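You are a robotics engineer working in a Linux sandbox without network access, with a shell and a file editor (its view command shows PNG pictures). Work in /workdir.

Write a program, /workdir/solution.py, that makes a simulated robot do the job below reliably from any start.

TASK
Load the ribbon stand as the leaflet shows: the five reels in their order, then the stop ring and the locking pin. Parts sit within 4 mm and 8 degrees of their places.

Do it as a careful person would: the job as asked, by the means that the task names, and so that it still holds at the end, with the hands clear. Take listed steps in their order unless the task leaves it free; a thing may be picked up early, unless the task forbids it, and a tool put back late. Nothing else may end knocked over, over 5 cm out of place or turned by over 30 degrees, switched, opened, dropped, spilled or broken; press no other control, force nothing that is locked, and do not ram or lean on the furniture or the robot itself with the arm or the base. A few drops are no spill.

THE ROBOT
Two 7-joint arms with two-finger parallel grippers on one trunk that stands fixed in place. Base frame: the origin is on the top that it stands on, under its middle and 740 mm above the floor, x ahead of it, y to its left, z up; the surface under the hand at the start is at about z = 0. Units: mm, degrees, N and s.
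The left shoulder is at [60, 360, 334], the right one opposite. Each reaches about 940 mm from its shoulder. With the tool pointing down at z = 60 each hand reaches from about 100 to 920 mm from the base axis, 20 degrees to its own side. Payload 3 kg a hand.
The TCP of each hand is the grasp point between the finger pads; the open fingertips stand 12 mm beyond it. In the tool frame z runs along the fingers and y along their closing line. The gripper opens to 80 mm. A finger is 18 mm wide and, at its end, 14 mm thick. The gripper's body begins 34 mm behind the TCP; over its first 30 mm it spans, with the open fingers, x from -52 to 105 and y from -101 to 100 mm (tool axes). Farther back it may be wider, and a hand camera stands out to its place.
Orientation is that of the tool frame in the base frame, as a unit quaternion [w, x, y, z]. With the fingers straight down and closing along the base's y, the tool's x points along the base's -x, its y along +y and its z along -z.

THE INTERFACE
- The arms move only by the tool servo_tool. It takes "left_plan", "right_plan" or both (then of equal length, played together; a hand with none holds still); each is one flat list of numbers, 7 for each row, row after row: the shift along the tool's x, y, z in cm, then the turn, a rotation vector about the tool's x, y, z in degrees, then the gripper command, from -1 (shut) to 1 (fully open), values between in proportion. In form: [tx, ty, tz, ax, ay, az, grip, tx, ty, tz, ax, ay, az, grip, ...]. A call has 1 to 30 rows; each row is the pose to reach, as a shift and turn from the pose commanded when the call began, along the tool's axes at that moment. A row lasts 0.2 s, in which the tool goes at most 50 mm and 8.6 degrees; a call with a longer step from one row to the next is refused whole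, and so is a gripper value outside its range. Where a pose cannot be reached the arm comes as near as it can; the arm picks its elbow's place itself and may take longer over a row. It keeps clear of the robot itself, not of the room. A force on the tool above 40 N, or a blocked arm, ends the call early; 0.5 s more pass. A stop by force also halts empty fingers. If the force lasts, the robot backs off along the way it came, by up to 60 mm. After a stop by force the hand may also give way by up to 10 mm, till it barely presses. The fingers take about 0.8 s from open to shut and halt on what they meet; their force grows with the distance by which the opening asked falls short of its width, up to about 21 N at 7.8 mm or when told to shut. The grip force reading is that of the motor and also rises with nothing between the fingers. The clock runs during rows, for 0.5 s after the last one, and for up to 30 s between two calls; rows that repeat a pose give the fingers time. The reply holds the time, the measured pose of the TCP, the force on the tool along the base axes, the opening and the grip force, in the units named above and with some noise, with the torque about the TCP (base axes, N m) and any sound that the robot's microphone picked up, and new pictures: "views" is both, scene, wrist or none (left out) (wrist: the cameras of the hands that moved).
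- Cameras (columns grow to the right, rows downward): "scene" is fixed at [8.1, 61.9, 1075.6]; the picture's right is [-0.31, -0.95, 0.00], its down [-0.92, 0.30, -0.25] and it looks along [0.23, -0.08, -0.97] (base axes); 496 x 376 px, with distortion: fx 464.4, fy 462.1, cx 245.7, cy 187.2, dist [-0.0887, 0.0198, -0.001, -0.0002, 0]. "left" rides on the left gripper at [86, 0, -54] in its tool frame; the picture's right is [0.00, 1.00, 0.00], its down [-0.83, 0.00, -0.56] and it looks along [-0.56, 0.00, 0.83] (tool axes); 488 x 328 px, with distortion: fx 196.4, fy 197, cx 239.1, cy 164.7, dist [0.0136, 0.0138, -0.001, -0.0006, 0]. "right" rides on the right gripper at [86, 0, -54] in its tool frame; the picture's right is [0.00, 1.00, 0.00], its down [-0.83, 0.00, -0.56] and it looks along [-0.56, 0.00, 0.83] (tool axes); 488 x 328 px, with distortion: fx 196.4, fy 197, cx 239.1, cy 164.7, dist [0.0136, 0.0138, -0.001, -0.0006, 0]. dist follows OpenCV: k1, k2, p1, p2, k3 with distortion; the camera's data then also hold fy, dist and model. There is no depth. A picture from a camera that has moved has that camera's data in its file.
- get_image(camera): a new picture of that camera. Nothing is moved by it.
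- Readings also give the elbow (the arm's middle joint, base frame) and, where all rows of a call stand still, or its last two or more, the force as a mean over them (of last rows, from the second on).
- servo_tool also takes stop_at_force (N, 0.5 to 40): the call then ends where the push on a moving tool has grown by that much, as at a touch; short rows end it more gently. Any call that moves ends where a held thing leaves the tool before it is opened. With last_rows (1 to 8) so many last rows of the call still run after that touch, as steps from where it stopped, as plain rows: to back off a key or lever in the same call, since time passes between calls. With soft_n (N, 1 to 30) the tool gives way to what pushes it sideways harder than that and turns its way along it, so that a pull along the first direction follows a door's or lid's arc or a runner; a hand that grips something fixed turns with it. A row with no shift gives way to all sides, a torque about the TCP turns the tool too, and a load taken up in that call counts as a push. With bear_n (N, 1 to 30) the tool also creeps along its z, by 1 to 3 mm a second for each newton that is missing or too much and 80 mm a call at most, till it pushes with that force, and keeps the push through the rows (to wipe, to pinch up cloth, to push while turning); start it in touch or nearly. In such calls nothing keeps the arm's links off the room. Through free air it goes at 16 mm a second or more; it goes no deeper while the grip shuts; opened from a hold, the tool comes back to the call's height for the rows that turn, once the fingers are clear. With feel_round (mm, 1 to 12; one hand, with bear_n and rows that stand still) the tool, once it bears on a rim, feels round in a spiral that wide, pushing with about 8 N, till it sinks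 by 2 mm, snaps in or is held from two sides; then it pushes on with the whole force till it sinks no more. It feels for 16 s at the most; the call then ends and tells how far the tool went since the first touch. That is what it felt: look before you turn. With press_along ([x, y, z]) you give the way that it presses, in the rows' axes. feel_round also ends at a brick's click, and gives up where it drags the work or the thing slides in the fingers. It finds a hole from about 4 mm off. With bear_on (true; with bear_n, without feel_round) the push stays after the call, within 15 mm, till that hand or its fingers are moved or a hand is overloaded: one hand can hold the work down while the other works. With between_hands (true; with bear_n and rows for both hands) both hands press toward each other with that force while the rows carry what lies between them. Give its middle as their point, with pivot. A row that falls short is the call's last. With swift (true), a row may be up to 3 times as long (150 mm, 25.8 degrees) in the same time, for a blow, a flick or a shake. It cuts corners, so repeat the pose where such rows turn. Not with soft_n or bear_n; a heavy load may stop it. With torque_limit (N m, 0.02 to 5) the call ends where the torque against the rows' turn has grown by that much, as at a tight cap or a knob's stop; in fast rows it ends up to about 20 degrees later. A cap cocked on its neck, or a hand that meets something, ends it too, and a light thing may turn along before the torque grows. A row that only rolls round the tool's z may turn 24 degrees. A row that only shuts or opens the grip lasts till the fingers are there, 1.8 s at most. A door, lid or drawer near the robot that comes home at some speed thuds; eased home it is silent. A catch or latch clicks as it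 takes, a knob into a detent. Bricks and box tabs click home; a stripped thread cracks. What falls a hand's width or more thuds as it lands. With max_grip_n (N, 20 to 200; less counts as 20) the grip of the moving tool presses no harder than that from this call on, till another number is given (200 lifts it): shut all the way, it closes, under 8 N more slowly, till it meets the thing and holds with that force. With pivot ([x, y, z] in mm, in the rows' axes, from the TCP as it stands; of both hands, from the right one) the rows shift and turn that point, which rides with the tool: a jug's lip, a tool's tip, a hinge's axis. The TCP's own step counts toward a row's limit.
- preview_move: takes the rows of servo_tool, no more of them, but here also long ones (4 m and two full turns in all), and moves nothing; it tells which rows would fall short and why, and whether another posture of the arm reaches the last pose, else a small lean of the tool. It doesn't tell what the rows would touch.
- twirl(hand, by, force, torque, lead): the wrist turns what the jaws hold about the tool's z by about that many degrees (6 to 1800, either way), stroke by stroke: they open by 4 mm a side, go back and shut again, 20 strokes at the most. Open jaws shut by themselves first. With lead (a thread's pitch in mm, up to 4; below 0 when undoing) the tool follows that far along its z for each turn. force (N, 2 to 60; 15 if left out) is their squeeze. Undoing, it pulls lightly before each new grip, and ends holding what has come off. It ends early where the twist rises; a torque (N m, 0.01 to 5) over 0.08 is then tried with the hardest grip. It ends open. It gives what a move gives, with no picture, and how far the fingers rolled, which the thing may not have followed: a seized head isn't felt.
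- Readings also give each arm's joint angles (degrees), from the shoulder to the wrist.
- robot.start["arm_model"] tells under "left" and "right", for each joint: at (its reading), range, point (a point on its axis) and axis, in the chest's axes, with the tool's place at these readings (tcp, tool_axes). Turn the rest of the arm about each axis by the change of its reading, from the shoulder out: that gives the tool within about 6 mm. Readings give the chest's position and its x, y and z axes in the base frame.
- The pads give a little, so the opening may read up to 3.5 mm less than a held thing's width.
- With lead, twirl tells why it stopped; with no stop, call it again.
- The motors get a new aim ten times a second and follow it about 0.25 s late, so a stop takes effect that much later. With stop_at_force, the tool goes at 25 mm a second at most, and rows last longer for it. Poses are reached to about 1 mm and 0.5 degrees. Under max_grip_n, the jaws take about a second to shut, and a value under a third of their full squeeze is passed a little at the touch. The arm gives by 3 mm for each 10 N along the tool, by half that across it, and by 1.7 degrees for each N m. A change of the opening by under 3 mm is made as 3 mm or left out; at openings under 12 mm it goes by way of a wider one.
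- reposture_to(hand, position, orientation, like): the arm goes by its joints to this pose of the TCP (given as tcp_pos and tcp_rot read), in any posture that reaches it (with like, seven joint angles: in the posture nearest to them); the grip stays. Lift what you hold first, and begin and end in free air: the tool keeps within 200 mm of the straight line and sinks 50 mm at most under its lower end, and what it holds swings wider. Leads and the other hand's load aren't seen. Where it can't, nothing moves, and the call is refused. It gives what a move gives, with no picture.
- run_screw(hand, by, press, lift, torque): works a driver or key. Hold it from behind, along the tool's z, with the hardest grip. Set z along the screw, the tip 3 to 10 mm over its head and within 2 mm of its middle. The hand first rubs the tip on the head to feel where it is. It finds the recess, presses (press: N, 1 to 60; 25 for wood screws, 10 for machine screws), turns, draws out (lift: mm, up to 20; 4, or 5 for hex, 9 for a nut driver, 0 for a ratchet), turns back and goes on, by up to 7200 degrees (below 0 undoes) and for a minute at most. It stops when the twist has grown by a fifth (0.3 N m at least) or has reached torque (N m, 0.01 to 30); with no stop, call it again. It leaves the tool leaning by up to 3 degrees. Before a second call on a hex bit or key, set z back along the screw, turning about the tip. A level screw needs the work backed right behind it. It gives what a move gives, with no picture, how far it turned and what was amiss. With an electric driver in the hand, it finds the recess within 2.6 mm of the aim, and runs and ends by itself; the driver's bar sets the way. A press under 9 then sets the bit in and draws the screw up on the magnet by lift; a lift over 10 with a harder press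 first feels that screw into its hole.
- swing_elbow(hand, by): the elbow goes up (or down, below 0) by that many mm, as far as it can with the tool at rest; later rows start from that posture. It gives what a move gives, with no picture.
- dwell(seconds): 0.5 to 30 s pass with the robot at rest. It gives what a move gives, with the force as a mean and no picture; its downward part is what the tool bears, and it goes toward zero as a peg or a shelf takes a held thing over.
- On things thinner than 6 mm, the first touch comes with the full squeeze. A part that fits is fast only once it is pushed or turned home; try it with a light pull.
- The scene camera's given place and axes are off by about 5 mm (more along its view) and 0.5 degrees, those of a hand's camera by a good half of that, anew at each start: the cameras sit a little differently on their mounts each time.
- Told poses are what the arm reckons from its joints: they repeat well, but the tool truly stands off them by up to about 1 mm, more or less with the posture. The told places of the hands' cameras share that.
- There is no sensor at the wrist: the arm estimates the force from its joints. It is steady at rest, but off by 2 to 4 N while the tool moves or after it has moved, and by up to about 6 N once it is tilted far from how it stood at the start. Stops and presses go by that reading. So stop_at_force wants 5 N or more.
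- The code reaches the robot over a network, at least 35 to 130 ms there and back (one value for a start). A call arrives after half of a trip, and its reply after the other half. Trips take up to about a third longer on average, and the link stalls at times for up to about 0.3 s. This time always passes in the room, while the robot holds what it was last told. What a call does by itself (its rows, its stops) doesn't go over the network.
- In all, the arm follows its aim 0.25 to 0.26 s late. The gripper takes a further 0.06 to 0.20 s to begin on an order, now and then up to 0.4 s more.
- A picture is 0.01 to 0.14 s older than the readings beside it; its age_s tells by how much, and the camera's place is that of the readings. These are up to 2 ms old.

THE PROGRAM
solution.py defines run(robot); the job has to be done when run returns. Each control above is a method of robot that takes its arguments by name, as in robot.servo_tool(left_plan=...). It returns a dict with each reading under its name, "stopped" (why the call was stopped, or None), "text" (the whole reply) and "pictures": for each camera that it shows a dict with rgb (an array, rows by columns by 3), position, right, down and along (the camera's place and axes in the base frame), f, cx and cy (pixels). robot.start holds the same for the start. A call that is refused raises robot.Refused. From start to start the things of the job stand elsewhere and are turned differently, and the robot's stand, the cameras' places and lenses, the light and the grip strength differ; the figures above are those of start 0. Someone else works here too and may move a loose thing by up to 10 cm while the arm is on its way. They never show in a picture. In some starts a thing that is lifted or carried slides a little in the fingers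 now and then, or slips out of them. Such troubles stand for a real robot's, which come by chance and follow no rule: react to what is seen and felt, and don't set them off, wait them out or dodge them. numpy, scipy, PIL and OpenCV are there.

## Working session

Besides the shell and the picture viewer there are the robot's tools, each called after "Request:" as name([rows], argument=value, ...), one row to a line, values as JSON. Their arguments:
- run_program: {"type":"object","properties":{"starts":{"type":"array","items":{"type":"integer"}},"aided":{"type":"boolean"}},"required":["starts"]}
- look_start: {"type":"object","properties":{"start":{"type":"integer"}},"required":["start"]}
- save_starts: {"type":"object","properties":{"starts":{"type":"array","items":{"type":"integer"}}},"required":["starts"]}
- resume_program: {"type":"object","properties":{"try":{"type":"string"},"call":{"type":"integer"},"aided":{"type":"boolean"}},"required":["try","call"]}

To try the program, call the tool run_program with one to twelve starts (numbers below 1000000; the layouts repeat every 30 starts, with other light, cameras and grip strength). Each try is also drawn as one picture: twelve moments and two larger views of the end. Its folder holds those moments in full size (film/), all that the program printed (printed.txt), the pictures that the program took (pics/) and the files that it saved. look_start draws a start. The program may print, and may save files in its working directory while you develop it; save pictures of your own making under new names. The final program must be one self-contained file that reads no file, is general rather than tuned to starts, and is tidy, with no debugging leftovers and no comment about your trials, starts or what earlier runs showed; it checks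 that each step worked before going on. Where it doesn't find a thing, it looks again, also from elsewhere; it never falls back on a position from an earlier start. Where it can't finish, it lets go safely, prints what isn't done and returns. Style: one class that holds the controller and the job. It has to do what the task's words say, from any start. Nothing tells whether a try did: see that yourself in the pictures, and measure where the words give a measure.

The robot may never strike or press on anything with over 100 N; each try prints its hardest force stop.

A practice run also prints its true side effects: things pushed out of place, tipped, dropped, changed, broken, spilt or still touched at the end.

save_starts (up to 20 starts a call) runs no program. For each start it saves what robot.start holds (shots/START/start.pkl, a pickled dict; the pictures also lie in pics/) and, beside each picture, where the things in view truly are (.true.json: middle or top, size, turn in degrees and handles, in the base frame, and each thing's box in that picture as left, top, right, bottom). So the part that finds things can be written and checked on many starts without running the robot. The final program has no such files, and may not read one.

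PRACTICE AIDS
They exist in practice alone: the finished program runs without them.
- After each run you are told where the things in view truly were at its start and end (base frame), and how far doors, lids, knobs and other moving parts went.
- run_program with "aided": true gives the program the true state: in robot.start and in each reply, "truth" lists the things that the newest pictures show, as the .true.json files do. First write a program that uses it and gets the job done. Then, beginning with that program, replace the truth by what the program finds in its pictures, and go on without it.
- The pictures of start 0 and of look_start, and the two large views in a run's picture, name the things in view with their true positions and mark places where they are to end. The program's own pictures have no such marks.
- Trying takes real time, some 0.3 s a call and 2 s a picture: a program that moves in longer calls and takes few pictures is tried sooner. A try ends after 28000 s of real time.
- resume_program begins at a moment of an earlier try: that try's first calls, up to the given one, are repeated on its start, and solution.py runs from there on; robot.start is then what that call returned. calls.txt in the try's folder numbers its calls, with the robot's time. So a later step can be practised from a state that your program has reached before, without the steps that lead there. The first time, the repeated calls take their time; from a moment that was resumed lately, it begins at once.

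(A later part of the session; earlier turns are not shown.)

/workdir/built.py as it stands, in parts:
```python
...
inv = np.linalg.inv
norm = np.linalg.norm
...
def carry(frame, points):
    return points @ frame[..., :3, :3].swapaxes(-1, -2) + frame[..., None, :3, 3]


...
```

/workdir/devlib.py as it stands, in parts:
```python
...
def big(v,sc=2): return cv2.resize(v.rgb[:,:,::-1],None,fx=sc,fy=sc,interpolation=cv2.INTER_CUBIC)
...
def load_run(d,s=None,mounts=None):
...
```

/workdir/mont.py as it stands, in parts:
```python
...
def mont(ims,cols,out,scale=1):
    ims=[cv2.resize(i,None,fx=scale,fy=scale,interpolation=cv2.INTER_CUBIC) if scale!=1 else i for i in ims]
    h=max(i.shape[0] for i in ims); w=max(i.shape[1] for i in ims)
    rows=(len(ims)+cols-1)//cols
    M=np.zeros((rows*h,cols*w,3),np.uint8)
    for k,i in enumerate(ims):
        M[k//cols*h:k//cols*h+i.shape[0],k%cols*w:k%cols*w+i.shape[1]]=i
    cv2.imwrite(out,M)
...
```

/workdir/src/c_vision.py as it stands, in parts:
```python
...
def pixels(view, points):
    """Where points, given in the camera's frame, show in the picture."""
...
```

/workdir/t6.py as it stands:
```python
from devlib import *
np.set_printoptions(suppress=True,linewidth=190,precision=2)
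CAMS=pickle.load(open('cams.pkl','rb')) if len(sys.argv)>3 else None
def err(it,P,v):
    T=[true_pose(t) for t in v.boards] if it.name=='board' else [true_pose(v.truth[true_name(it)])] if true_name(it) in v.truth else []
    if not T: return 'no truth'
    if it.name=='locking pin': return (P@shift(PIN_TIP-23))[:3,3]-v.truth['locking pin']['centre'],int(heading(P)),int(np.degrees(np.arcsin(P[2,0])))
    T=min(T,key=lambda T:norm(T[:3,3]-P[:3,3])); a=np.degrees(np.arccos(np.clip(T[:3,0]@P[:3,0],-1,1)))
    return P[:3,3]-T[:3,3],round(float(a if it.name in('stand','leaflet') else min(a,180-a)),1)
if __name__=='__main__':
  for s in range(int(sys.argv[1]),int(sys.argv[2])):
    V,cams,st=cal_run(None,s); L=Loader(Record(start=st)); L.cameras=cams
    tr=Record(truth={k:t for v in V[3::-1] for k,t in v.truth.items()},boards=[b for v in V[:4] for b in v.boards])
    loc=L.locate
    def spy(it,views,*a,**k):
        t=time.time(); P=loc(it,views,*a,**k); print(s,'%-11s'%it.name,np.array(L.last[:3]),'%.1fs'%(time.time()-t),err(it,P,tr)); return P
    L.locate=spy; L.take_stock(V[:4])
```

```bash
cd /workdir && cat src/e_job.py
```

```text
# ---------------------------------------------------------------- the controller and the job

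HANDS = ("left", "right")
PARKED = np.array([0, -45, 0, 100, 0, 125, 0], float)
HOVER = 175.0               # height of the tool on its way, clear of the loaded stand
TOUCH = 6.0                 # force that ends a careful move


class Loader:
    def __init__(self, robot):
        self.robot = robot
        self.reading = robot.start
        chest = shift(*robot.start["chest position"])
        chest[:3, :3] = np.transpose(robot.start["chest axes"])
        self.arms = {hand: make_arm(robot.start["arm_model"][hand], chest) for hand in HANDS}
        self.cameras = {}
        for self.hand in HANDS:
            told = inv(self.tool()) @ told_eye(robot.start["pictures"][self.hand])
            self.cameras[self.hand] = Record(told=told, place=told, gains=np.ones(3, np.float32))
        self.chance = np.random.default_rng(0)
        self.openings = {hand: 80.0 for hand in HANDS}
        self.hand = None            # the hand that is away from its parking place
        self.load = None            # the part that it holds, with its frame in the tool
        self.stand, self.leaflet, self.boards = ribbon_stand(), leaflet(), [parts_board(), parts_board()]
        self.pin = locking_pin()
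        self.parts = [reel(name) for name in REELS] + [stop_ring(), self.pin]
        self.fixed = [box((-2000, -2000, -200), (2000, 2000, 0))] + MAST + self.arms["left"].base + self.arms["right"].base
        self.bounds = [box((100, -900, 0), (900, 900, 300))]    # unknown ground, until it has been looked at

    # ------------------------------------------------------------ moving

    def tool(self):
        w, x, y, z = self.reading[self.hand + "_tcp_rot"]
        frame = shift(*self.reading[self.hand + "_tcp_pos"])
        frame[:3, :3] = Rotation.from_quat([x, y, z, w]).as_matrix()
        return frame

    def joints(self, hand):
        return np.array(self.reading[hand + "_joint angles"])

    def width(self):
        return self.reading[self.hand + "_gripper_width"]

    def command(self, control, **arguments):
        """Run a control; returns why it stopped early, if it did."""
        try:
            self.reading = control(**arguments)
        except self.robot.Refused as refusal:
            raise RuntimeError(f"the robot refused a move: {refusal}") from None
        if self.load and self.width() < self.load.width - 4:
            part, self.load = self.load.part, None
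            part.pose = None
            raise RuntimeError(f"the {part.name} slipped out of the fingers")
        return self.reading["stopped"]

    def servo(self, steps, **options):
        grip = self.openings[self.hand] / 40 - 1
        plan = [float(value) for step in steps for value in (*step[:3] / 10, *step[3:], grip)]
        return self.command(self.robot.servo_tool, **{self.hand + "_plan": plan}, **options)

    def glide(self, goal, touch=None):
        """Go straight toward the goal; returns whether something stopped the tool."""
        step = step_between(self.tool(), goal)
        if norm(step[3:]) > 25:
            raise RuntimeError("the hand would have to turn too far this near to things")
        count = min(30, int(max(norm(step[:3]) / (5 if touch else 25), norm(step[3:]) / 6)) + 1)
        options = {"stop_at_force": touch} if touch else {}
        return bool(self.servo([step * k / count for k in range(1, count + 1)], **options))

    def move(self, goal, within=3.0, touch=None):
        """Go straight to the goal, and make up what is missing."""
        for _ in range(4):
            if self.glide(goal, touch):
                raise RuntimeError("the hand met something on its way")
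            miss = np.abs(step_between(self.tool(), goal))
            if miss.max() < within:
                return
        if miss.max() > max(within, 1.0):
            raise RuntimeError("the hand fell short of its goal")

    def set_fingers(self, opening):
        self.openings[self.hand] = opening
        self.servo([np.zeros(6)] * 2)

    def solids(self, *ignored):
        things = [self.stand, self.leaflet] + self.boards + self.parts
        ignored += (self.load.part,) if self.load else ()
        return [solid for item in things if item.pose is not None and not any(item is other for other in ignored)
                for solid in placed(item.pose, item.solids)]

    def room(self, *ignored):
        return self.fixed + self.bounds + self.solids(*ignored)

    def riding(self):
        """The balls that cover the working hand and its load."""
        balls = hand_balls(self.width())
        return np.vstack([balls, part_balls(self.load.part, self.load.frame)]) if self.load else balls

    def clearance(self, hand, joints, balls, solids):
        """The least gap, at each posture, between an arm and the solids or the other arm."""
        other = HANDS[hand == "left"]
        resting = self.joints(other) if hand == self.hand else PARKED
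        around, girths = arm_balls(self.arms[other], resting, hand_balls(80)[-9:])
        centres, radii = arm_balls(self.arms[hand], joints, balls)
        gaps = (norm(centres[..., None, :] - around, axis=-1) - girths).min(-1)
        gaps[..., 4:] = np.minimum(gaps[..., 4:], distance(solids, centres[..., 4:, :]))
        return (gaps - radii).min(-1)

    def posture_for(self, hand, poses):
        """The easiest clear posture from which the tool can be led through the poses: (cost, joints)."""
        arm = self.arms[hand]
        tracks = postures_along(arm, poses)
        if len(tracks):
            gaps = self.clearance(hand, tracks, hand_balls(0)[-9:] * [1, 1, 1, 0.5], self.room()).min(1)
            now = self.joints(hand) if hand == self.hand else PARKED
            costs = strain(arm, tracks) + np.maximum(0, 15 - gaps) / 10 + np.abs(tracks[:, 0] - now).max(1) / 400
            if gaps.max() > 0:
                best = np.argmin(np.where(gaps > 0, costs, np.inf))
                return costs[best], tracks[best, 0]
        return np.inf, None

    def route(self, goal):
        """Postures that lead to the goal when the joints turn evenly from one to the next."""
        arm, start = self.arms[self.hand], self.joints(self.hand)
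        balls, solids = self.riding(), self.room()
        margin = min(12.0, self.clearance(self.hand, np.array([start, goal]), balls, solids).min() - 1)

        def lifted(joints, height):
            return follow(arm, joints[None], raised(tool_at(arm, joints), height), 10)[0][0]

        def clear(first, last):
            line = np.linspace(first, last, int(np.abs(last - first).max() / 4) + 2)
            return self.clearance(self.hand, line, balls, solids).min() > margin

        ways = [[]] + [[lifted(start, height), lifted(goal, height)] for height in (220, 290, 370)]
        ways += [[first, np.r_[PARKED[:6], joints[6]], last] for first, last in ways[1:] for joints in (start, goal)]
        for way in ways:
            if all(clear(first, last) for first, last in zip([start] + way, way + [goal])):
                return way + [goal]
        raise RuntimeError("there is no clear way for the arm")

    def travel(self, hand, goal):
        """Bring an arm to a posture through free air, with the other one parked."""
        if self.hand not in (hand, None):
            self.travel(self.hand, PARKED)
        self.hand = hand
        for target in self.route(goal):
            start = self.joints(hand)
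            count = int(np.ceil(np.max((np.abs(target - start) - 1) / [50, 50, 50, 50, 70, 70, 330])))
            for joints in np.linspace(start, target, count + 1)[1:]:
                tool = tool_at(self.arms[hand], joints)
                x, y, z, w = Rotation.from_matrix(tool[:3, :3]).as_quat()
                if self.command(self.robot.reposture_to, hand=hand, position=tool[:3, 3].tolist(),
                                orientation=[w, x, y, z], like=joints.tolist()):
                    raise RuntimeError("the arm met something on its way")

    # ------------------------------------------------------------ choosing grips

    def seat(self, part):
        """A part's place on the stand, with x along the way that it goes in."""
        if part is self.pin:
            return self.stand.pose @ shift(CROSS_HOLE, 0, ROD_HEIGHT + ROD_RADIUS + PIN_SHOULDER) @ turn("y", 90)
        before = sum(other.width for other in itertools.takewhile(lambda other: other is not part, self.parts))
        return self.stand.pose @ shift(POST_FACE + before + part.width / 2, 0, ROD_HEIGHT) @ turn("z", 180)

    def depth(self, part):
        """How far a part travels from its first touch of the rod to its place."""
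        if part is self.pin:
            return PIN_TIP - PIN_SHOULDER
        return ROD_TIP - (inv(self.stand.pose) @ self.seat(part))[0, 3] + part.width / 2

    @staticmethod
    def swept(poses, balls, solids):
        """The least gap between the solids and balls that ride through the poses."""
        frames = [poses[0][None]]
        for start, end in zip(poses, poses[1:]):
            step = step_between(start, end)
            frames.append(start @ nudge(np.linspace(step, 0 * step, int(norm(step[:3]) / 15) + 1, endpoint=False)))
        return (distance(solids, carry(np.concatenate(frames), balls[:, :3])) - balls[:, 3]).min()

    @staticmethod
    def approach(tool):
        near = tool @ shift(z=-55)
        return [raised(near, max(HOVER, near[2, 3] + 30)), near, tool]

    def grips(self, part):
        """Ways to hold a part so that it can go onto the stand, the most upright first."""
        pin = part is self.pin
        setback = 0 if pin else np.clip((22 - part.width) / 2 + 0.5, 0, 4.5)
        pitches = (90, 75, 60, 50, 45, 40, 35, 30) if pin else (0, 12, 25, 35, 45)
        ways = (0,) if pin else (0, 180)
        grips = []
        for face, side, pitch, roll in itertools.product(ways, ways, pitches, range(0, 360, 12)):
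            frame = levelled(part.pose @ turn("z", face)) @ turn("x", roll)
            grip = shift(-setback) @ turn("y", -pitch) @ DOWN @ turn("z", side)
            lean = np.degrees(np.arccos(np.clip(-(frame @ grip)[2, 2], -1, 1)))
            aslant = np.degrees(np.arcsin(min(1, abs(frame[2, 1]))))
            if lean < 53:
                cost = (lean / 30) ** 2 + (abs(90 * pin - pitch) / 30) ** 2 + aslant / 12 + side / 120
                grips.append(Record(cost=cost, key=(pitch, side), frame=frame, tool=frame @ grip, span=2 * part.radius))
        return sorted(grips, key=lambda grip: grip.cost)

    def make_room(self, part, tool, span):
        """The opening, and the tool raised a little if need be, with which the fingers fit round a part."""
        solids = self.room(part)
        rises = np.arange(0, 11.1 if part is not self.pin else 8.1, 0.5)
        for slack in (16, 10, 6):
            balls = hand_balls(span + slack)
            points = carry(tool, balls[:, :3]) + rises[:, None, None] * [0, 0, 1]
            fits = np.flatnonzero((distance(solids, points) - balls[:, 3]).min(1) > 1.0)
            if len(fits):
                higher = shift(z=rises[fits[0]]) @ tool
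                if self.swept(self.approach(higher), balls, solids) > 1.0:
                    return span + slack, higher
        return None, None

    def plan_pick(self, part, grips, sequel):
        """The best hand and grip; sequel(hand, grip, held) is the cost of what is then done with the part."""
        best = Record(cost=np.inf)
        for grip in grips:
            if grip.cost + 1 > best.cost:
                break
            opening, tool = self.make_room(part, grip.tool, grip.span)
            for hand in HANDS if opening else ():
                cost = grip.cost + (grip.span + 16 - opening) / 8 + sequel(hand, grip, inv(tool) @ grip.frame)
                if cost < best.cost:
                    extra, joints = self.posture_for(hand, self.approach(tool) + [raised(tool, HOVER)])
                    if cost + extra < best.cost:
                        best = Record(cost=cost + extra, hand=hand, joints=joints, grip=grip, opening=opening)
        return best

    def mounting(self, part, held, roll, depth):
        """Tool poses: over the start of a part's way in, at that start, at its end, and drawn back."""
        start = self.seat(part) @ turn("x", roll) @ shift(-self.depth(part))
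        entry, end = start @ shift(-20) @ inv(held), start @ shift(depth) @ inv(held)
        return [raised(entry, max(HOVER, entry[2, 3] + 40)), entry, end, raised(end, HOVER)]

    def plan_mount(self, hand, part, held):
        """The best way to put a held part on the stand; a reel may be only hung on the rod's end."""
        if part is self.pin:
            ways = [(abs(np.sin(np.radians(roll))), roll, self.depth(part)) for roll in range(0, 360, 15)]
        else:
            ways = [(abs(roll) / 15 + extra, roll, depth) for roll in (0, 15, -15, 30, -30, 45, -45)
                    for extra, depth in ((0, self.depth(part)), (4, part.width + 10))]
        best = Record(cost=np.inf)
        solids, balls = self.room(part), hand_balls(2 * part.radius + 10)
        for cost, roll, depth in sorted(ways):
            if cost + 0.5 > best.cost:
                break
            poses = self.mounting(part, held, roll, depth)
            if min(self.swept(poses, balls, solids), self.swept(poses[:2], part_balls(part, held), solids)) > 0.5:
                extra, joints = self.posture_for(hand, poses)
                if cost + extra < best.cost:
                    best = Record(cost=cost + extra, joints=joints, roll=roll, depth=depth)
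        return best

    def plan_fetch(self, part):
        costs = {}

        def sequel(hand, grip, held):
            if (hand, grip.key) not in costs:
                costs[hand, grip.key] = self.plan_mount(hand, part, held).cost
            return costs[hand, grip.key]

        return self.plan_pick(part, self.grips(part), sequel)

    def rough_grips(self, part):
        """Ways to take a part from above, good enough to move it to a better spot."""
        lying = abs(part.pose[2, 0]) < 0.7
        frame = levelled(part.pose @ turn("z", 180 * (part is not self.pin and part.pose[2, 0] > 0)))
        points = carry(part.pose, part.centres)
        yaws = np.arange(0, 360, 90 if lying and part is not self.pin else 22.5)
        grips = []
        for yaw, pitch, aside in itertools.product(yaws, (0, 20, -20), (0, 4, -4)):
            tool = shift(*frame[:3, 3]) @ turn("z", heading(frame) + yaw) @ shift(aside) @ turn("y", pitch) @ DOWN
            x, y, _ = carry(inv(tool), points).T
            between = y[np.abs(x) < 10]
            cost = abs(pitch) / 15 + abs(aside) / 4 + lying * (4 * abs(np.sin(np.radians(2 * yaw))) + abs(np.sin(np.radians(yaw))))
            grips.append(Record(cost=cost, key=(yaw, pitch), frame=frame, span=np.ptp(between),
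                                tool=tool @ shift(y=(between.min() + between.max()) / 2)))
        return sorted(grips, key=lambda grip: grip.cost)

    def free_spots(self, part):
        """Resting poses on the open table, the roomiest and most central first."""
        ground = np.array([(x, y, 8.0) for x in range(150, 560, 20) for y in range(-440, 441, 20)])
        room = distance(self.room(part)[1:], ground)
        worth = np.minimum(room, part.radius + 50) - norm(ground[:, :2] - [350, 0], axis=1) / 12
        spots = []
        for k in np.argsort(-worth):
            if room[k] > part.radius + 25 and all(norm(ground[k] - other) > 70 for other in spots):
                spots.append(ground[k])
        rests = [shift(z=part.radius)] + ([] if part is self.pin else [shift(z=part.width / 2) @ turn("y", 90)])
        return [shift(*spot[:2]) @ turn("z", yaw) @ rest for rest in rests for spot in spots[:8] for yaw in range(0, 360, 45)]

    def plan_set_down(self, hand, part, held, spots):
        """The best of the spots, given as (cost, pose), for a hand to put a held part down on."""
        best = Record(cost=np.inf)
        for cost, spot in spots:
            tool = spot @ inv(held)
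            cost += (np.degrees(np.arccos(np.clip(-tool[2, 2], -1, 1))) / 30) ** 2
            if cost + 0.5 < best.cost and tool[2, 2] < -0.6:
                tool = self.make_room(part, tool, np.ptp(carry(held, part.centres)[:, 1]))[1]
                if tool is not None:
                    extra, joints = self.posture_for(hand, [raised(tool, HOVER), tool])
                    if cost + extra < best.cost:
                        best = Record(cost=cost + extra, joints=joints, tool=tool)
        return best

    def good_spots(self, part):
        """Free spots, as (cost, pose), from which the part could be taken to the stand."""
        now, found = part.pose, []
        for part.pose in self.free_spots(part):
            cost = self.plan_fetch(part).cost
            if cost < np.inf:
                found.append((cost, part.pose))
                if len(found) == 8:
                    break
        part.pose = now
        return sorted(found, key=lambda spot: spot[0])

    def plan_shift(self, part, spots):
        costs = {}

        def sequel(hand, grip, held):
            if (hand, grip.key) not in costs:
                costs[hand, grip.key] = self.plan_set_down(hand, part, held, spots).cost - spots[0][0]
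            return costs[hand, grip.key]

        return self.plan_pick(part, self.rough_grips(part) + self.grips(part), sequel)
```

```bash
cd /workdir && cat src/f_job.py src/g_job.py src/spy.py src/truth.py src/x3.py mk.py devlib.py
```

```text
    # ------------------------------------------------------------ looking

    def look(self):
        picture = self.robot.get_image(camera=self.hand)["pictures"][self.hand]
        return make_view(picture, self.cameras[self.hand], self.width())

    def hiding(self, item, view):
        """The solids that may hide a thing in a view."""
        riders = [part for part in self.parts if part.on_rod and item is self.stand]
        solids = self.fixed + self.solids(item, *riders)
        if self.load and self.load.part is not item:
            solids += placed(view.tool @ self.load.frame, self.load.part.solids)
        return solids

    def sight(self, item, view, loose):
        """A view, its evidence for a thing, and how deep it sees; what other things explain is blanked out."""
        depths = depth_map(view, view.fingers + self.hiding(item, view))
        if loose:
            known = self.fixed[1:] + self.bounds + self.solids(item, *self.boards * (item.colour != PLY), *self.parts * (item.colour > BROWN))
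            depths[depth_map(view, known) < depth_map(view, self.fixed[:1])] = 0
        return view, evidence(view, item), depths

    def locate(self, item, views, near=None, loose=True):
        """Fit a thing to the views, near a pose or else anywhere on the table; None if it isn't seen well."""
        part = item.colour <= BROWN
        sights = [self.sight(item, view, loose) for view in views]

        def worth(poses, count):
            agree, area = agreement(item, poses, sights, count)
            if part and loose:
                lowest = carry(poses, item.centres[item.spots[:120]])[..., 2].min(1)
                agree -= area * np.maximum(0, np.abs(lowest - 8) - 9) / 10
            return agree

        spread = np.array((1, 1, 1, 0, 3, 3) if part else (4, 4, 0, 0, 0, 2))
        if near is None:
            rests = [np.eye(4)] * 3 + [turn("y", 90)] if part else [np.eye(4)]
            seeds = seeds_in(item, sights, (5, 50) if part else (0, 0), rests, self.chance)
            starts = [climb(seeds, worth, 6 * spread, 10, self.chance)] if len(seeds) else []
        else:
            starts = [near, climb(near[None], worth, 2 * spread, 6, self.chance)]
        others = self.hiding(item, views[-1]) + self.solids(*[p for p in [self.stand, self.leaflet] + self.boards + self.parts if not p.on_rod or item is not self.stand])
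        fits = [fit_edges(item, start, views, others, (3, 3, 3, 0.001, 4, 4) if part else (3, 3, 1, 0.2, 0.2, 2)) for start in starts]
        pose, share = max(fits, key=lambda fit: fit[1], default=(np.eye(4), 0))
        (agree,), (area,) = agreement(item, pose[None], sights)
        self.last = (share, agree / max(area, 1), area, starts)
        return pose

    def take_stock(self, views):
        """Find everything that is not on the rod anew."""
        right, left, ahead = table_ends(views)
        self.bounds = [box((ahead, -2000, 0), (2000, 2000, 2000)), box((-2000, left, 0), (2000, 2000, 2000)),
                       box((-2000, -2000, 0), (2000, right, 2000))]
        for item in [self.leaflet] + self.boards + [self.stand] + self.parts:
            item.pose = self.locate(item, views)

    # ------------------------------------------------------------ handling

    def pick(self, part, plan):
        """Take a part and lift it; returns False if it turns out to lie elsewhere."""
        grasp, expected = inv(part.pose) @ plan.grip.tool, part.pose
        frame = inv(part.pose) @ plan.grip.frame
        self.travel(plan.hand, plan.joints)
        self.set_fingers(min(80.0, plan.opening))
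        views = []
        for stage in (1, 2, 2):
            views.append(self.look())
            self.track(part, views)
            change = step_between(expected, part.pose)
            opening, tool = self.make_room(part, part.pose @ grasp, plan.grip.span)
            if tool is None or opening < plan.opening - 0.1 or norm(change[:3]) > 15 or norm(change[4:]) > 10:
                self.move(raised(self.tool(), HOVER))
                return False
            self.move(self.approach(tool)[stage], within=(3, 0.7)[stage - 1], touch=(None, TOUCH + 2)[stage - 1])
        self.set_fingers(0.0)
        if abs(self.width() - plan.grip.span + 1) > 4:
            raise RuntimeError(f"the fingers did not close on the {part.name}")
        self.load = Record(part=part, frame=inv(self.tool()) @ part.pose @ frame, width=self.width())
        self.move(shift(z=25) @ self.tool(), touch=15)
        self.move(raised(self.tool(), HOVER))
        return True

    def release(self):
        """Let go of the load where it is and draw the hand up."""
        part, width = self.load.part, self.load.width
        part.pose, self.load = self.tool() @ self.load.frame, None
        self.set_fingers(min(80.0, width + 10))
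        self.move(raised(self.tool(), HOVER))

    def set_down(self, spots):
        plan = self.plan_set_down(self.hand, self.load.part, self.load.frame, spots)
        if plan.cost == np.inf:
            raise RuntimeError(f"there is no spot for the {self.load.part.name}")
        self.travel(self.hand, plan.joints)
        self.move(shift(z=20) @ plan.tool)
        self.glide(plan.tool, TOUCH)
        self.release()

    def line_up(self, plan):
        """Bring the load to the start of its way in, by sight; returns the tool's pose at the end of that way."""
        part, views = self.load.part, []
        self.travel(self.hand, plan.joints)
        for within in (1.0, 0.25):
            views.append(self.look())
            self.track_load(views[-1])
            self.track_stand(views)
            _, entry, end, _ = self.mounting(part, self.load.frame, plan.roll, plan.depth)
            self.move(entry, within, touch=TOUCH + 2)
        return end

    def thread(self, plan):
        end = self.line_up(plan)
        part = self.load.part
        way = self.seat(part)[:3, 0]
        start = self.tool()
        for d in (10, 18, 22, 26, 30, 40, 50, 80, 110, 140, 170):
            if d < (end[:3, 3] - start[:3, 3]) @ way - 5:
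                st = self.glide(shift(*way * d) @ start, 8)
                print('   in', d, st, (np.array(self.reading[self.hand + "_ft_force"]) @ self.seat(part)[:3, :3]).round(1), step_between(self.tool(), shift(*way * d) @ start).round(1))
        st = self.glide(shift(*way * 3) @ end, TOUCH)
        print('   end', st, (np.array(self.reading[self.hand + "_ft_force"]) @ self.seat(part)[:3, :3]).round(1), step_between(self.tool(), end).round(1))
        self.look()
        self.release()
        part.on_rod = True

    def insert_pin(self, plan):
        end = self.line_up(plan)
        self.move(shift(z=self.depth(self.pin) + 2) @ end, 0.2, TOUCH)
        self.look()
        st = self.glide(shift(z=-3) @ end, TOUCH)
        print('   end', st, self.reading[self.hand + "_ft_force"], (self.tool() - end)[:3, 3].round(1))
        self.look()
        if (self.tool() - end)[2, 3] > 4:
            way = self.tool()[2, :3] * -1
            self.servo([np.zeros(6)] * 2, bear_n=8, feel_round=3, press_along=way.tolist())
            print(self.reading["text"], (self.tool() - end)[:3, 3].round(1))
            self.look()
        self.release()
        self.pin.on_rod = True
        self.look()

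    def fetch(self, part):
        plan = self.plan_fetch(part)
        if plan.cost > 10:
            spots = self.good_spots(part)
            shift_plan = self.plan_shift(part, spots) if spots else plan
            if shift_plan.cost < np.inf:
                if self.pick(part, shift_plan):
                    self.set_down(spots)
                return
        if plan.cost == np.inf:
            raise RuntimeError(f"no grip can bring the {part.name} to the stand")
        if self.pick(part, plan):
            plan = self.plan_mount(self.hand, part, self.load.frame)
            (self.insert_pin if part is self.pin else self.thread)(plan)



import pickle, time, traceback
class Spy:
    def __init__(s,robot):
        s.r=robot; s.start=robot.start; s.Refused=robot.Refused; s.calls=[]; s.truth={}; s.boards=[]; s.note(robot.start)
    def note(s,rep):
        for t in rep.get('truth') or []:
            if t['name']=='parts board':
                s.boards=[b for b in s.boards if norm(np.subtract(b['centre'],t['centre']))>120]+[t]
            else: s.truth[t['name']]=t
    def __getattr__(s,name):
        f=getattr(s.r,name)
        def g(**kw):
            try: rep=f(**kw)
            except s.Refused as e:
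                s.calls.append((name,kw,str(e))); print('REFUSED',name,e); raise
            s.calls.append((name,kw,rep)); s.note(rep)
            if rep.get('stopped'): print('  [%d] stopped:'%len(s.calls),rep['stopped'][:200])
            elif 'out of reach' in rep.get('text',''): print('  [%d] text:'%len(s.calls),[l for l in rep['text'].splitlines() if 'out of reach' in l])
            return rep
        return g
    def save(s): pickle.dump((s.start,s.calls),open('calls.pkl','wb'))
def spied(body):
    def run(robot):
        spy=Spy(robot); t=time.time(); c=time.process_time()
        try: body(spy)
        except Exception: print(traceback.format_exc())
        spy.save(); print('real %.0f cpu %.0f calls %d pics %d'%(time.time()-t,time.process_time()-c,len(spy.calls),sum(c[0]=='get_image' for c in spy.calls)))
    return run
def true_pose(t):
    n=t['name']; c=t['centre']
    if n=='ribbon stand': return shift(c[0],c[1],c[2]-59)@turn('z',t['yaw'])
    if n=='parts board': return shift(c[0],c[1],0)@turn('z',t['yaw']+90)
    if n=='stand leaflet': return shift(c[0],c[1],0)@turn('z',t['yaw']+90)@shift(-96)
    if n=='locking pin': return shift(*c)@turn('z',t['yaw']-90)@turn('y',90-t['tilt'])@shift(-(PIN_TIP-23))
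    return shift(*c)@turn('z',t['yaw']+90)@turn('y',90-t['tilt'])
def true_name(item): return {'stand':'ribbon stand','leaflet':'stand leaflet','board':'parts board'}.get(item.name,item.name.replace(' reel',' ribbon reel'))


def body(robot):
    L=Loader(robot)
    for h in HANDS:
        L.hand=h; L.move(raised(L.tool(),400))
    for h in HANDS:
        L.hand=h; L.travel(h,PARKED)
    for h,y in (('right',-400),('right',-130),('left',380),('left',130)):
        L.travel(h,L.posture_for(h,[shift(345,y,380)@turn('z',180)@turn('y',-28)@DOWN])[1]); L.look()
    for it in [L.stand,L.leaflet]+L.parts:
        if true_name(it) in robot.truth: it.pose=true_pose(robot.truth[true_name(it)])
        else: print('unseen',it.name)
    for t in robot.boards: b=parts_board(); b.pose=true_pose(t); L.boards.append(b)
    L.bounds=[box((L.leaflet.pose[0,3]+206,-2000,0),(2000,2000,2000)),box((-2000,540,0),(2000,2000,2000))]
    for yaw,height,tilt in ((100,200,0),(260,200,0)):
        L.look_at(L.stand.pose[:3,3],['left'],np.add(yaw,(0,20,-20)),height,tilt)
    if L.pin.pose is not None and L.look_at(L.pin.pose[:3,3],['left'],(180,150,210,120,240),175,10):
        T=shift(z=-70)@L.tool()
        if L.swept([T],hand_balls(80),L.room())>15: L.move(T); L.look()
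run=spied(body)
import sys,os
s=''.join(open(f'/workdir/src/{f}.py').read() for f in 'a_space b_shapes c_vision d_arm e_job f_job g_job'.split()+sys.argv[1:] if os.path.exists(f'/workdir/src/{f}.py'))
compile(s,'solution','exec'); open('/workdir/solution.py','w').write(s); print(len(s.splitlines()),'lines')
import pickle,json,time,sys,glob,os
def source(files='a_space b_shapes c_vision d_arm e_job f_job g_job'.split()):
    import os
    return ''.join(open(f'/workdir/src/{f}.py').read() for f in files if os.path.exists(f'/workdir/src/{f}.py'))
exec(compile(source(),'/workdir/built.py','exec')); open('/workdir/built.py','w').write(source())
from mont import mont
exec(open('/workdir/src/truth.py').read())
def view_of(pic,tool=np.eye(4),opening=80,mount=np.eye(4)):
    told=inv(tool)@told_eye(pic); v=make_view(pic,Record(told=told,place=told@mount,gains=np.ones(3,np.float32)),opening); v.rgb=pic['rgb']; return v
def grid_rays(v,sc=2):
    H,W=v.image.shape[:2]; uv=np.stack(np.meshgrid((np.arange(W*sc)+.5)/sc-.5,(np.arange(H*sc)+.5)/sc-.5),-1)
    K=np.array([[v.focal[0],0,v.centre[0]],[0,v.focal[1],v.centre[1]],[0,0,1]])
    p=cv2.undistortPoints(uv.reshape(-1,1,2),K,np.array(v.dist)).reshape(uv.shape)
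    return np.dstack([p,np.ones(p.shape[:2])])@v.eye[:3,:3].T
def big(v,sc=2): return cv2.resize(v.rgb[:,:,::-1],None,fx=sc,fy=sc,interpolation=cv2.INTER_CUBIC)
def overlay(v,solids,sc=2,im=None,col=(255,0,255)):
    im=big(v,sc) if im is None else im; R=grid_rays(v,sc)
    for s in solids:
        m=np.isfinite(first_hit([s],v.eye[:3,3],R)).astype(np.uint8); im[(m-cv2.erode(m,np.ones((3,3))))>0]=col
    return im
def run_dir(d,s=None): return sorted(glob.glob('/workdir/runs/%s_start%s'%('*' if d is None else '%03d'%d,'*' if s is None else s)))[0]
def calls_of(d,s=None): return pickle.load(open(run_dir(d,s)+'/calls.pkl','rb'))
def load_run(d,s=None,mounts=None):
    st,C=calls_of(d,s); last=st; V=[]
    for i,(n,k,r) in enumerate(C):
        if isinstance(r,str): continue
        if n=='get_image':
            h=k['camera']
            if h=='scene': continue
            w,x,y,z=last[h+'_tcp_rot']; T=shift(*last[h+'_tcp_pos']); T[:3,:3]=Rotation.from_quat([x,y,z,w]).as_matrix()
            v=view_of(r['pictures'][h],T,last[h+'_gripper_width'],nudge((mounts or {}).get(h,np.zeros(6)))); v.hand=h; v.call=i+1; v.width=last[h+'_gripper_width']; v.pic=r['pictures'][h]
            v.truth={t['name']:t for t in r.get('truth') or []}; v.boards=[t for t in r.get('truth') or [] if t['name']=='parts board']; V.append(v)
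        elif 'time' in r: last=r
    return V
def show(v,item,pose,others=[],sc=4,half=60,im=None):
    pts,uv,n,ln=outline(item,pose,v,others); im=big(v,sc) if im is None else im
    for p in uv: cv2.circle(im,tuple(np.round(((p+.5)*sc-.5)*16).astype(int)),16,(255,0,255),-1,cv2.LINE_AA,4)
    if not half: return im
    c=np.clip(uv.mean(0) if len(uv) else v.centre,half,np.array(v.image.shape[1::-1])-half).astype(int)
    return im[(c[1]-half)*sc:(c[1]+half)*sc,(c[0]-half)*sc:(c[0]+half)*sc]

def tool_of(r,h):
    w,x,y,z=r[h+'_tcp_rot']; T=shift(*r[h+'_tcp_pos']); T[:3,:3]=Rotation.from_quat([x,y,z,w]).as_matrix(); return T
def cal_run(d,s=None):
    """views of a run, calibrated as the program does"""
    st,C=calls_of(d,s); V=load_run(d,s); cams={}
    for h in HANDS:
        told=inv(tool_of(st,h))@told_eye(st['pictures'][h]); cam=cams[h]=Record(told=told,place=told,gains=np.ones(3,np.float32))
        f=f'/workdir/v/cam_{run_dir(d,s).split("start")[-1]}_{h}.pkl'
        if os.path.exists(f): cams[h]=pickle.load(open(f,'rb')); continue
        cam.share=calibrate(cam,[make_view(v.pic,cam,v.width) for v in V[:4] if v.hand==h],80.); pickle.dump(cam,open(f,'wb'))
    for v in V: vars(v).update(vars(make_view(v.pic,cams[v.hand],v.width)))
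    return V,cams,st
PAL=np.array([(0,0,255),(0,215,255),(0,140,0),(200,120,255),(255,60,0),(0,60,130),(0,255,150),(0,130,255),(150,200,235),(40,40,40),(255,255,255),(0,0,0),(170,200,150)],np.float32)
def classes(v):
    m=v.maps.copy(); m[WHITE]=0; m[BRASS]*=.45; return (PAL[m.argmax(0)]*m.max(0)[...,None]+(1-m.max(0)[...,None])*np.array([128,0,128])).astype(np.uint8)
```

```bash
cd /workdir && cat bundle.py t3.py t7.py feas.py; ls runs | head -80; ls shots
```

```text
from devlib import *
class Bundle:
    def __init__(s): s.x=[]; s.x0=[]; s.sg=[]; s.names={}; s.blocks=[]
    def var(s,name,val,sg):
        if name not in s.names:
            val=np.atleast_1d(val).astype(float); n=len(s.x); s.names[name]=np.arange(n,n+len(val))
            s.x=np.r_[s.x,val]; s.x0=np.r_[s.x0,val]; s.sg=np.r_[s.sg,np.broadcast_to(sg,val.shape)]
        return s.names[name]
    def __getitem__(s,n): return s.x[s.names[n]]
    def solve(s,reaches,verbose=True):
        for reach in reaches:
            obs=[b.measure(s.x,reach) for b in s.blocks]
            for it in range(2):
                H=np.diag(s.sg**-2.); g=(s.x-s.x0)/s.sg**2; tot=[]
                for b,o in zip(s.blocks,obs):
                    if o is None: continue
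                    r=b.res(s.x,o); J=[]
                    for i in b.idx:
                        x=s.x.copy(); x[i]+=1e-3; J.append((b.res(x,o)-r)/1e-3)
                    J=np.array(J); w=o[-1]/(1+(r/(reach/4))**2)/0.5**2
                    H[np.ix_(b.idx,b.idx)]+=(J*w)@J.T; g[b.idx]+=(J*w)@r; b.r=r; b.o=o; tot.append(r[o[-1]>0])
                s.x=s.x-np.linalg.solve(H,g)
            tot=np.concatenate(tot)
            if verbose: print(reach,len(tot),'med',np.median(abs(tot)).round(3),'share',(abs(tot)<.8).mean().round(2),flush=True)
        s.err=np.sqrt(np.diag(inv(H)))
_cache={}
def cached(builder,d):
    k=(builder,tuple(np.round(d,6)))
    if k not in _cache:
        if len(_cache)>400: _cache.clear()
        _cache[k]=builder(*d)
    return _cache[k]
class Block:
    """pose(x) in the told frame; cam = mount(6)+focal(1); kin = per-view nuisance or None"""
    def __init__(s,B,v,builder,dims,pose0,pose,cam,kin=None,others=[],wire=False):
        s.__dict__.update(locals()); s.idx=np.concatenate([i for i in (dims,pose,cam,kin) if i is not None])
    def state(s,x):
        v=Record(**vars(s.v)); v.eye=s.v.eye@nudge(x[s.cam[:6]]); v.focal=s.v.focal*(1+x[s.cam[6]]/100)
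        if s.kin is not None: v.eye=v.eye@nudge(x[s.kin])
        return v,(s.pose0 if s.pose is None else s.pose0@nudge(x[s.pose])),cached(s.builder,x[s.dims])
    def measure(s,x,reach):
        v,P,it=s.state(x)
        if s.wire:
            e=it(s.v.width); ends=pixels(v,carry(inv(v.eye)@P,e)); uv=ends.mean(1); run=ends[:,1]-ends[:,0]; ln=norm(run,axis=1); n=run[:,::-1]*[-1,1]/ln[:,None]; ids=np.arange(len(e))
        else:
            pts,uv,n,ln=outline(it,P,v,s.others)
            if not len(pts): return None
            from scipy.spatial import cKDTree
            ids=cKDTree(it.edges.mean(1)).query(pts)[1]
        off,sharp=nearest_edges(v,uv,n,reach)
        return ids,uv+n*off[:,None],n,np.minimum(sharp/30,1)*(sharp>6)*np.minimum(ln/3,1)
    def res(s,x,o):
        v,P,it=s.state(x); e=it(s.v.width) if s.wire else it.edges
        return ((pixels(v,carry(inv(v.eye)@P,e[o[0]].mean(1)))-o[1])*o[2]).sum(1)
def pads(xn,xf,zt,zb,b0,b1,c0,c1):
    def at(w):
        segs=[((xn,1.5,zt),(xn,b0-1,zt),4),((xn,b0+(b1-b0)*.08,zt+(zb-zt)*.08),(xn,b0+(b1-b0)*.9,zt+(zb-zt)*.9),8),
              ((xn+(xf-xn)*.12,c0+(c1-c0)*.12,zb),(xn+(xf-xn)*.9,c0+(c1-c0)*.9,zb),6),((xf,1.5,zb),(xf,c1-1,zb),4)]
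        E=[]
        for a,b,n in segs:
            p=np.linspace(a,b,n+1)+[0,w/2,0]; E.append(np.stack([p[:-1],p[1:]],1))
        E=np.concatenate(E); return np.concatenate([E,E*[1,-1,1]])
    return at
def standm(bl,bw,bh,p0,p1,pw,pt,rh,rr,tip,ch,tr,hx,hr):
    base = loft(oblong(bw, bh, 14, 1), [(-bl, 0, BLACK, 3), (-bl, 1, BLACK, 24), (bl, 1, BLACK, 3), (bl, 0)], shift(z=bh/2))
    post = loft(oblong(pw, pt-bh, 8, 16), [(p0, 0, WOOD, 4), (p0, 1, WOOD, 4), (p1, 1, WOOD, 4), (p1, 0)], shift(z=(pt+bh)/2))
    rod = loft(circle(), [(p1 + 3, rr, WOOD, 50), (tip - ch, rr, WOOD, 3),(tip, tr, WOOD, 1), (tip, 0)], shift(z=rh))
    hole = loft(circle(24), [(0, hr+.4, WOOD, 1), (0, hr, UNSEEN, 1), (0, 0)],shift(hx, 0, rh + rr - 0.2) @ turn("y", -90))
    solids = [box((-bl, -bw/2, 0), (bl, bw/2, bh)), box((p0, -pw/2, 0), (p1, pw/2, pt))]+placed(shift(z=rh), [drum(p1, tip - 3, rr)])
    return thing("stand", BLACK, [base, post, rod, hole], solids)
def reelm(width):
    def f(dw,R,ft,rr,l1,l0,bore):
        colour=RED; a=width/2+dw; b=a-ft
        profile = [(a, bore, UNSEEN, 1), (-a, bore, WHITE, 2), (-a, l0, colour, 3), (-a, l1, WHITE, 1), (-a, R, WHITE, 1),
               (-b, R, WHITE, 1), (-b, rr, colour, 6), (b, rr, WHITE, 1), (b, R, WHITE, 1), (a, R, WHITE, 1),
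               (a, l1, colour, 3), (a, l0, WHITE, 2), (a, bore, UNSEEN, 1), (a - 0.01, bore)]
        return thing('r', colour, [loft(circle(), profile)], [drum(-a, a, rr+.2), drum(-a, -b, R), drum(b, a, R)])
    return f
REELM={20:reelm(20),26:reelm(26)}
def ringm(a,R,bore,c):
    profile = [(a, bore, UNSEEN, 1), (-a, bore, BROWN, 4), (-a, R-c, BROWN, 1),(c-a, R, BROWN, 4), (a-c, R, BROWN, 1),(a, R-c, BROWN, 4), (a, bore, UNSEEN, 1), (a-.01, bore)]
    return thing("stop ring", BROWN, [loft(circle(), profile)], [drum(-a, a, R)])
def pinm(R,h,top,tr,low,lr,sr,sh,nr,tip,tl,er):
    profile=[(-top,0,RED,2),(-top,tr,RED,3),(-h,R,RED,5),(h,R,RED,3),(low,lr,RED,1),(low,sr,GOLD,12),(sh,sr,GOLD,1),(sh,nr,GOLD,6),(tip-tl,nr,GOLD,2),(tip,er,GOLD,1),(tip,0)]
    return thing("locking pin", RED, [loft(circle(32), profile)], [drum(-top,low,tr),drum(-h,h,R),drum(h,sh,sr),drum(sh,tip-tl,nr)])
NOM=None
def fix_tool(V,st):
    for v in V:
        w,x,y,z=st[v.hand+'_tcp_rot']; T=shift(*st[v.hand+'_tcp_pos']); T[:3,:3]=Rotation.from_quat([x,y,z,w]).as_matrix()
        v.tool=v.eye@inv(view_of(st['pictures'][v.hand]).eye)@T
from bundle import *
import gc
B=Bundle(); CAMS=pickle.load(open('cams.pkl','rb'))
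dp=B.var('pads',[8.9,-7.95,9.75,-5.5,9.5,9.65,8.3,8.25],[.5,1,2,2,2,2,2,2])
ds=B.var('stand',[97.6,102.5,12,-94.5,-76.7,42,116.2,95.3,6.1,79.3,4.3,3.5,64.3,2.35],[1,1,1,2,2,2,2,2,.5,2,1,1,2,.5])
dr=B.var('reel',[0,27.9,1.5,26.3,23.9,12,6.4],[.5,.15,.5,.01,.5,.5,.5]); dg=B.var('ring',[5.9,18,6.4,.8],[.2,.3,.5,.5])
sets=[(None,s) for s in range(30,60) if s not in (35,44,48,55)][:int(sys.argv[1])]+[(12,1)]
for d,s in sets:
    V=load_run(d,s); fix_tool(V,calls_of(d,s)[0]); cams=CAMS[s]
    for k,v in enumerate(V):
        v.rgb=v.pic=None
        cam=B.var((s,v.hand),np.zeros(7),[2.2,2.2,4]+[.27]*3+[.3])
        B.x[cam[:6]]=step_between(cams[v.hand].told,cams[v.hand].place); v.maps=v.picture=None
        if d==12 and k>12 and not (10<=k<=42 and (k-10)%6<5 or k in (43,44)): continue
        if v.width>70 and (d==12 or k<4 or True): B.blocks.append(Block(B,v,pads,dp,v.tool,None,cam,wire=True))
        if k<4: continue
        kin=B.var((s,k),np.zeros(6),[.4]*3+[.06]*3)
        sol={n:placed(true_pose(t),(ribbon_stand() if 'stand' in n and 'leaf' not in n else reel(n.split()[0]) if 'reel' in n else stop_ring() if 'ring' in n else locking_pin() if 'pin' in n else leaflet() if 'leaf' in n else parts_board()).solids) for n,t in v.truth.items()}
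        sol['parts board']=[x for t in v.boards for x in placed(true_pose(t),parts_board().solids)]
        for n,t in v.truth.items():
            P=true_pose(t); q=carry(inv(v.eye),P[None,:3,3])[0]
            if norm(q)>300 or not inside(v,pixels(v,q),10): continue
            oth=[x for m,y in sol.items() if m!=n for x in y]
            if n=='ribbon stand':
                if d==12 and k>14: continue
                B.blocks.append(Block(B,v,standm,ds,P,B.var((s,n),np.zeros(6),[.3,.3,.05,.01,.01,.3]),cam,kin,oth))
            elif 'reel' in n or 'ring' in n:
                held=d==12 and v.width<56 and norm(P[:3,3]-v.tool[:3,3])<10 and P[2,3]>60
                if P[2,3]>45 and not held: continue
                if held:
                    P=shift(*(v.tool@shift(*(inv(v.tool)@P)[:3,3]*[1,0,1]))[:3,3])@turn('z',heading(v.tool)); pose=B.var((s,n,'held',k),np.zeros(6),[1,.3,1,.001,2,1]); kk=None
                else: pose=B.var((s,n),np.zeros(6),[.4,.4,.3,.001,1,.4]); kk=kin
                B.blocks.append(Block(B,v,REELM[REELS[n.split()[0]][1]] if 'reel' in n else ringm,dr if 'reel' in n else dg,P,pose,cam,kk,oth))
print(len(B.x),len(B.blocks))
allb=B.blocks; B.blocks=[b for b in allb if b.wire]; B.solve((2,)); B.blocks=allb; B.solve((5,3,2,1.5,1.2,1.2,1.2))
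np.set_printoptions(suppress=True,linewidth=170,precision=2)
for n in ('pads','stand','reel','ring'): print(n,B[n],'\n    ',B.err[B.names[n]])
M=np.array([B[n] for n in B.names if len(n)==2 and n[1] in HANDS]); print(M.mean(0),M.std(0)); print(M[:12]); print(B[(1,'left')],B[(1,'right')])
K=np.array([B[n] for n in B.names if len(n)==2 and isinstance(n[1],int)]); print('kin',K.mean(0),K.std(0))
for n in B.names:
    if len(n)==4 and n[2]=='held': print(n,B[n])
print(np.mean([B[n] for n in B.names if len(n)==2 and 'reel' in str(n[1])],0),np.mean([B[n] for n in B.names if len(n)==2 and 'ring' in str(n[1])],0))
pickle.dump({n:B[n] for n in B.names},open('bundle.pkl','wb'))
def resplot(b,sc=6,half=62):
    v,P,it=b.state(B.x); im=cv2.resize(np.clip(b.v.image,0,255).astype(np.uint8)[:,:,::-1],None,fx=sc,fy=sc,interpolation=cv2.INTER_CUBIC)
    ids,seen,n,w=b.o; uv=seen+n*b.r[:,None]
    for p,q,ww in zip(uv,seen,w):
        a=tuple(np.round(((p+.5)*sc-.5)*16).astype(int)); c=tuple(np.round(((p+(q-p)*6+.5)*sc-.5)*16).astype(int))
        cv2.circle(im,a,24,(255,0,255) if ww>0 else (0,0,0),-1,cv2.LINE_AA,4)
        if ww>0: cv2.line(im,a,c,(255,255,0),1,cv2.LINE_AA,4)
    c=np.clip(uv.mean(0),half,np.array(v.image.shape[1::-1])-half).astype(int)
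    return im[(c[1]-half)*sc:(c[1]+half)*sc,(c[0]-half)*sc:(c[0]+half)*sc]
hb=[b for b in B.blocks if not b.wire and b.kin is None]
mont([resplot(hb[k],5,72) for k in (1,3,8,11)],2,'v/a.png')
for b in hb: print([ (n,t['tilt']) for n,t in b.v.truth.items() if norm(t['centre']-b.v.tool[:3,3])<10],b.v.tool[2,:3].round(3))
from t6 import *
R={}
for s in range(int(sys.argv[1]),int(sys.argv[2])):
    V,cams,st=cal_run(None,s); L=Loader(Record(start=st)); L.cameras=cams
    tr=Record(truth={k:t for v in V[3::-1] for k,t in v.truth.items()},boards=[b for v in V[:4] for b in v.boards])
    loc=L.locate
    def spy(it,views,*a,**k):
        P=loc(it,views,*a,**k); e=err(it,P,tr)
        if e=='no truth': return P
        pin=it is L.pin
        if it.name=='board' and norm(e[0])>200: return P
        R.setdefault(it.name,[]).append((*L.last[:3],norm(e[0]),0 if pin else e[1]))
        if norm(e[0])>7 or (not pin and e[1]>6): print(s,'%-11s'%it.name,np.array(L.last[:3]),e,flush=True)
        return P
    L.locate=spy; L.take_stock(V[:4]); pickle.dump([it.pose for it in [L.leaflet]+L.boards+[L.stand]+L.parts],open(f'v/stock{s}.pkl','wb'))
for n,r in R.items(): print('%-11s'%n,'min',np.min(r,0)[:3],'med',np.median(r,0),'max',np.max(r,0)[3:])
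from devlib import *
TR=pickle.load(open('truth30.pkl','rb'))
def setup(s):
    st=pickle.load(open(f'shots/{s}/start.pkl','rb'))
    L=Loader(Record(start=st)); th=TR[s]
    if 'stop ring' not in th: th['stop ring']=dict(name='stop ring',centre=[245,100,30],yaw=180,tilt=90)
    for it in [L.stand,L.leaflet]+L.parts: it.pose=true_pose(th[true_name(it)])
    g=L.parts[1].pose; r=L.parts[2].pose
    def near(P,off):
        Q=P.copy(); Q[2,3]=0; Q=Q@turn('z',90)
        if abs(heading(Q))>95: Q=Q@turn('z',180)
        return Q@shift(*off)
    for P,off in ((g,(5,50)),(r,(0,-45))):
        b=parts_board(); b.pose=near(P,off)
        for t in th['boards']:
            if norm(true_pose(t)[:2,3]-P[:2,3])<90: b.pose=true_pose(t)
        L.boards.append(b)
    lx=L.leaflet.pose[0,3]+96
    L.bounds=[box((lx+110,-2000,0),(2000,2000,2000)),box((-2000,540,0),(2000,2000,2000))]
    return L
if __name__=='__main__':
  for s in map(int,sys.argv[1:]):
    L=setup(s); out=[]
    for p in L.parts:
        t=time.time(); pl=L.plan_fetch(p)
        if np.isfinite(pl.cost):
            op,tool=L.make_room(p,pl.grip.tool,pl.grip.span); m=L.plan_mount(pl.hand,p,inv(tool)@pl.grip.frame)
            out.append(f"{p.name[:4]} {pl.hand[0]} {pl.cost:.1f} {pl.grip.key} sl{np.degrees(np.arcsin(tool[2,1])):.0f} r{m.roll}{'' if m.depth==L.depth(p) else 'H'} {time.time()-t:.0f}s")
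        if pl.cost>9:
            sp=L.good_spots(p); t1=time.time(); pl=L.plan_shift(p,sp) if sp else pl
            out.append(f'{p.name[:4]} SHIFT {len(sp)} '+(f'{sp[0][0]:.1f} {pl.hand[0]} {pl.cost:.1f} {np.array(pl.grip.key)} op{pl.opening:.0f}' if pl.cost<99 and sp else 'NONE')+f' {t1-t:.0f}+{time.time()-t1:.0f}s')
        p.pose=L.seat(p)
    print(s,' | '.join(out),flush=True)
003_start1
004_start2
005_start25
006_start0
007_start1
008_start27
009_start27
010_start1
011_start1
012_start1
013_start30
013_start31
013_start32
013_start33
013_start34
013_start35
013_start36
013_start37
013_start38
013_start39
013_start40
013_start41
014_start42
014_start43
014_start44
014_start45
014_start46
014_start47
014_start48
014_start49
014_start50
014_start51
014_start52
014_start53
015_start54
015_start55
015_start56
015_start57
015_start58
015_start59
0
1
10
11
12
13
14
15
16
17
18
19
2
20
21
22
23
24
25
26
27
28
29
3
4
5
6
7
8
9
```

```bash
cd /workdir && export OMP_NUM_THREADS=1 OPENBLAS_NUM_THREADS=1 && cat t6.py mont.py; cat > p1.py <<'EOF'
from devlib import *
ims=[]
for s in range(30,60):
    V=load_run(None,s)
    if len(V)<7: print(s,len(V)); continue
    v=V[-1]; t=v.truth.get('locking pin')
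    if not t: print(s,'no truth'); continue
    q=carry(inv(v.eye),np.array([t['centre']]))[0]; c=pixels(v,q); sc=3; half=45
    c=np.clip(c,half,np.array(v.image.shape[1::-1])-half).astype(int)
    im=big(v,sc)[(c[1]-half)*sc:(c[1]+half)*sc,(c[0]-half)*sc:(c[0]+half)*sc].copy()
    cv2.putText(im,'%d t%d d%d'%(s,t['tilt'],norm(q)),(3,15),0,.5,(255,0,255),1); ims.append(im)
mont(ims,6,'v/a.png')
EOF
python3 p1.py
```

```text
from devlib import *
np.set_printoptions(suppress=True,linewidth=190,precision=2)
CAMS=pickle.load(open('cams.pkl','rb')) if len(sys.argv)>3 else None
def err(it,P,v):
    T=[true_pose(t) for t in v.boards] if it.name=='board' else [true_pose(v.truth[true_name(it)])] if true_name(it) in v.truth else []
    if not T: return 'no truth'
    if it.name=='locking pin': return (P@shift(PIN_TIP-23))[:3,3]-v.truth['locking pin']['centre'],int(heading(P)),int(np.degrees(np.arcsin(P[2,0])))
    T=min(T,key=lambda T:norm(T[:3,3]-P[:3,3])); a=np.degrees(np.arccos(np.clip(T[:3,0]@P[:3,0],-1,1)))
    return P[:3,3]-T[:3,3],round(float(a if it.name in('stand','leaflet') else min(a,180-a)),1)
if __name__=='__main__':
  for s in range(int(sys.argv[1]),int(sys.argv[2])):
    V,cams,st=cal_run(None,s); L=Loader(Record(start=st)); L.cameras=cams
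    tr=Record(truth={k:t for v in V[3::-1] for k,t in v.truth.items()},boards=[b for v in V[:4] for b in v.boards])
    loc=L.locate
    def spy(it,views,*a,**k):
        t=time.time(); P=loc(it,views,*a,**k); print(s,'%-11s'%it.name,np.array(L.last[:3]),'%.1fs'%(time.time()-t),err(it,P,tr)); return P
    L.locate=spy; L.take_stock(V[:4])
import sys,cv2,numpy as np
def mont(ims,cols,out,scale=1):
    ims=[cv2.resize(i,None,fx=scale,fy=scale,interpolation=cv2.INTER_CUBIC) if scale!=1 else i for i in ims]
    h=max(i.shape[0] for i in ims); w=max(i.shape[1] for i in ims)
    rows=(len(ims)+cols-1)//cols
    M=np.zeros((rows*h,cols*w,3),np.uint8)
    for k,i in enumerate(ims):
        M[k//cols*h:k//cols*h+i.shape[0],k%cols*w:k%cols*w+i.shape[1]]=i
    cv2.imwrite(out,M)
if __name__=='__main__':
    mont([cv2.imread(f) for f in sys.argv[4:]],int(sys.argv[2]),sys.argv[1],float(sys.argv[3]))
32 6
33 6
40 6
42 6
44 6
45 6
48 6
56 6
59 6
```

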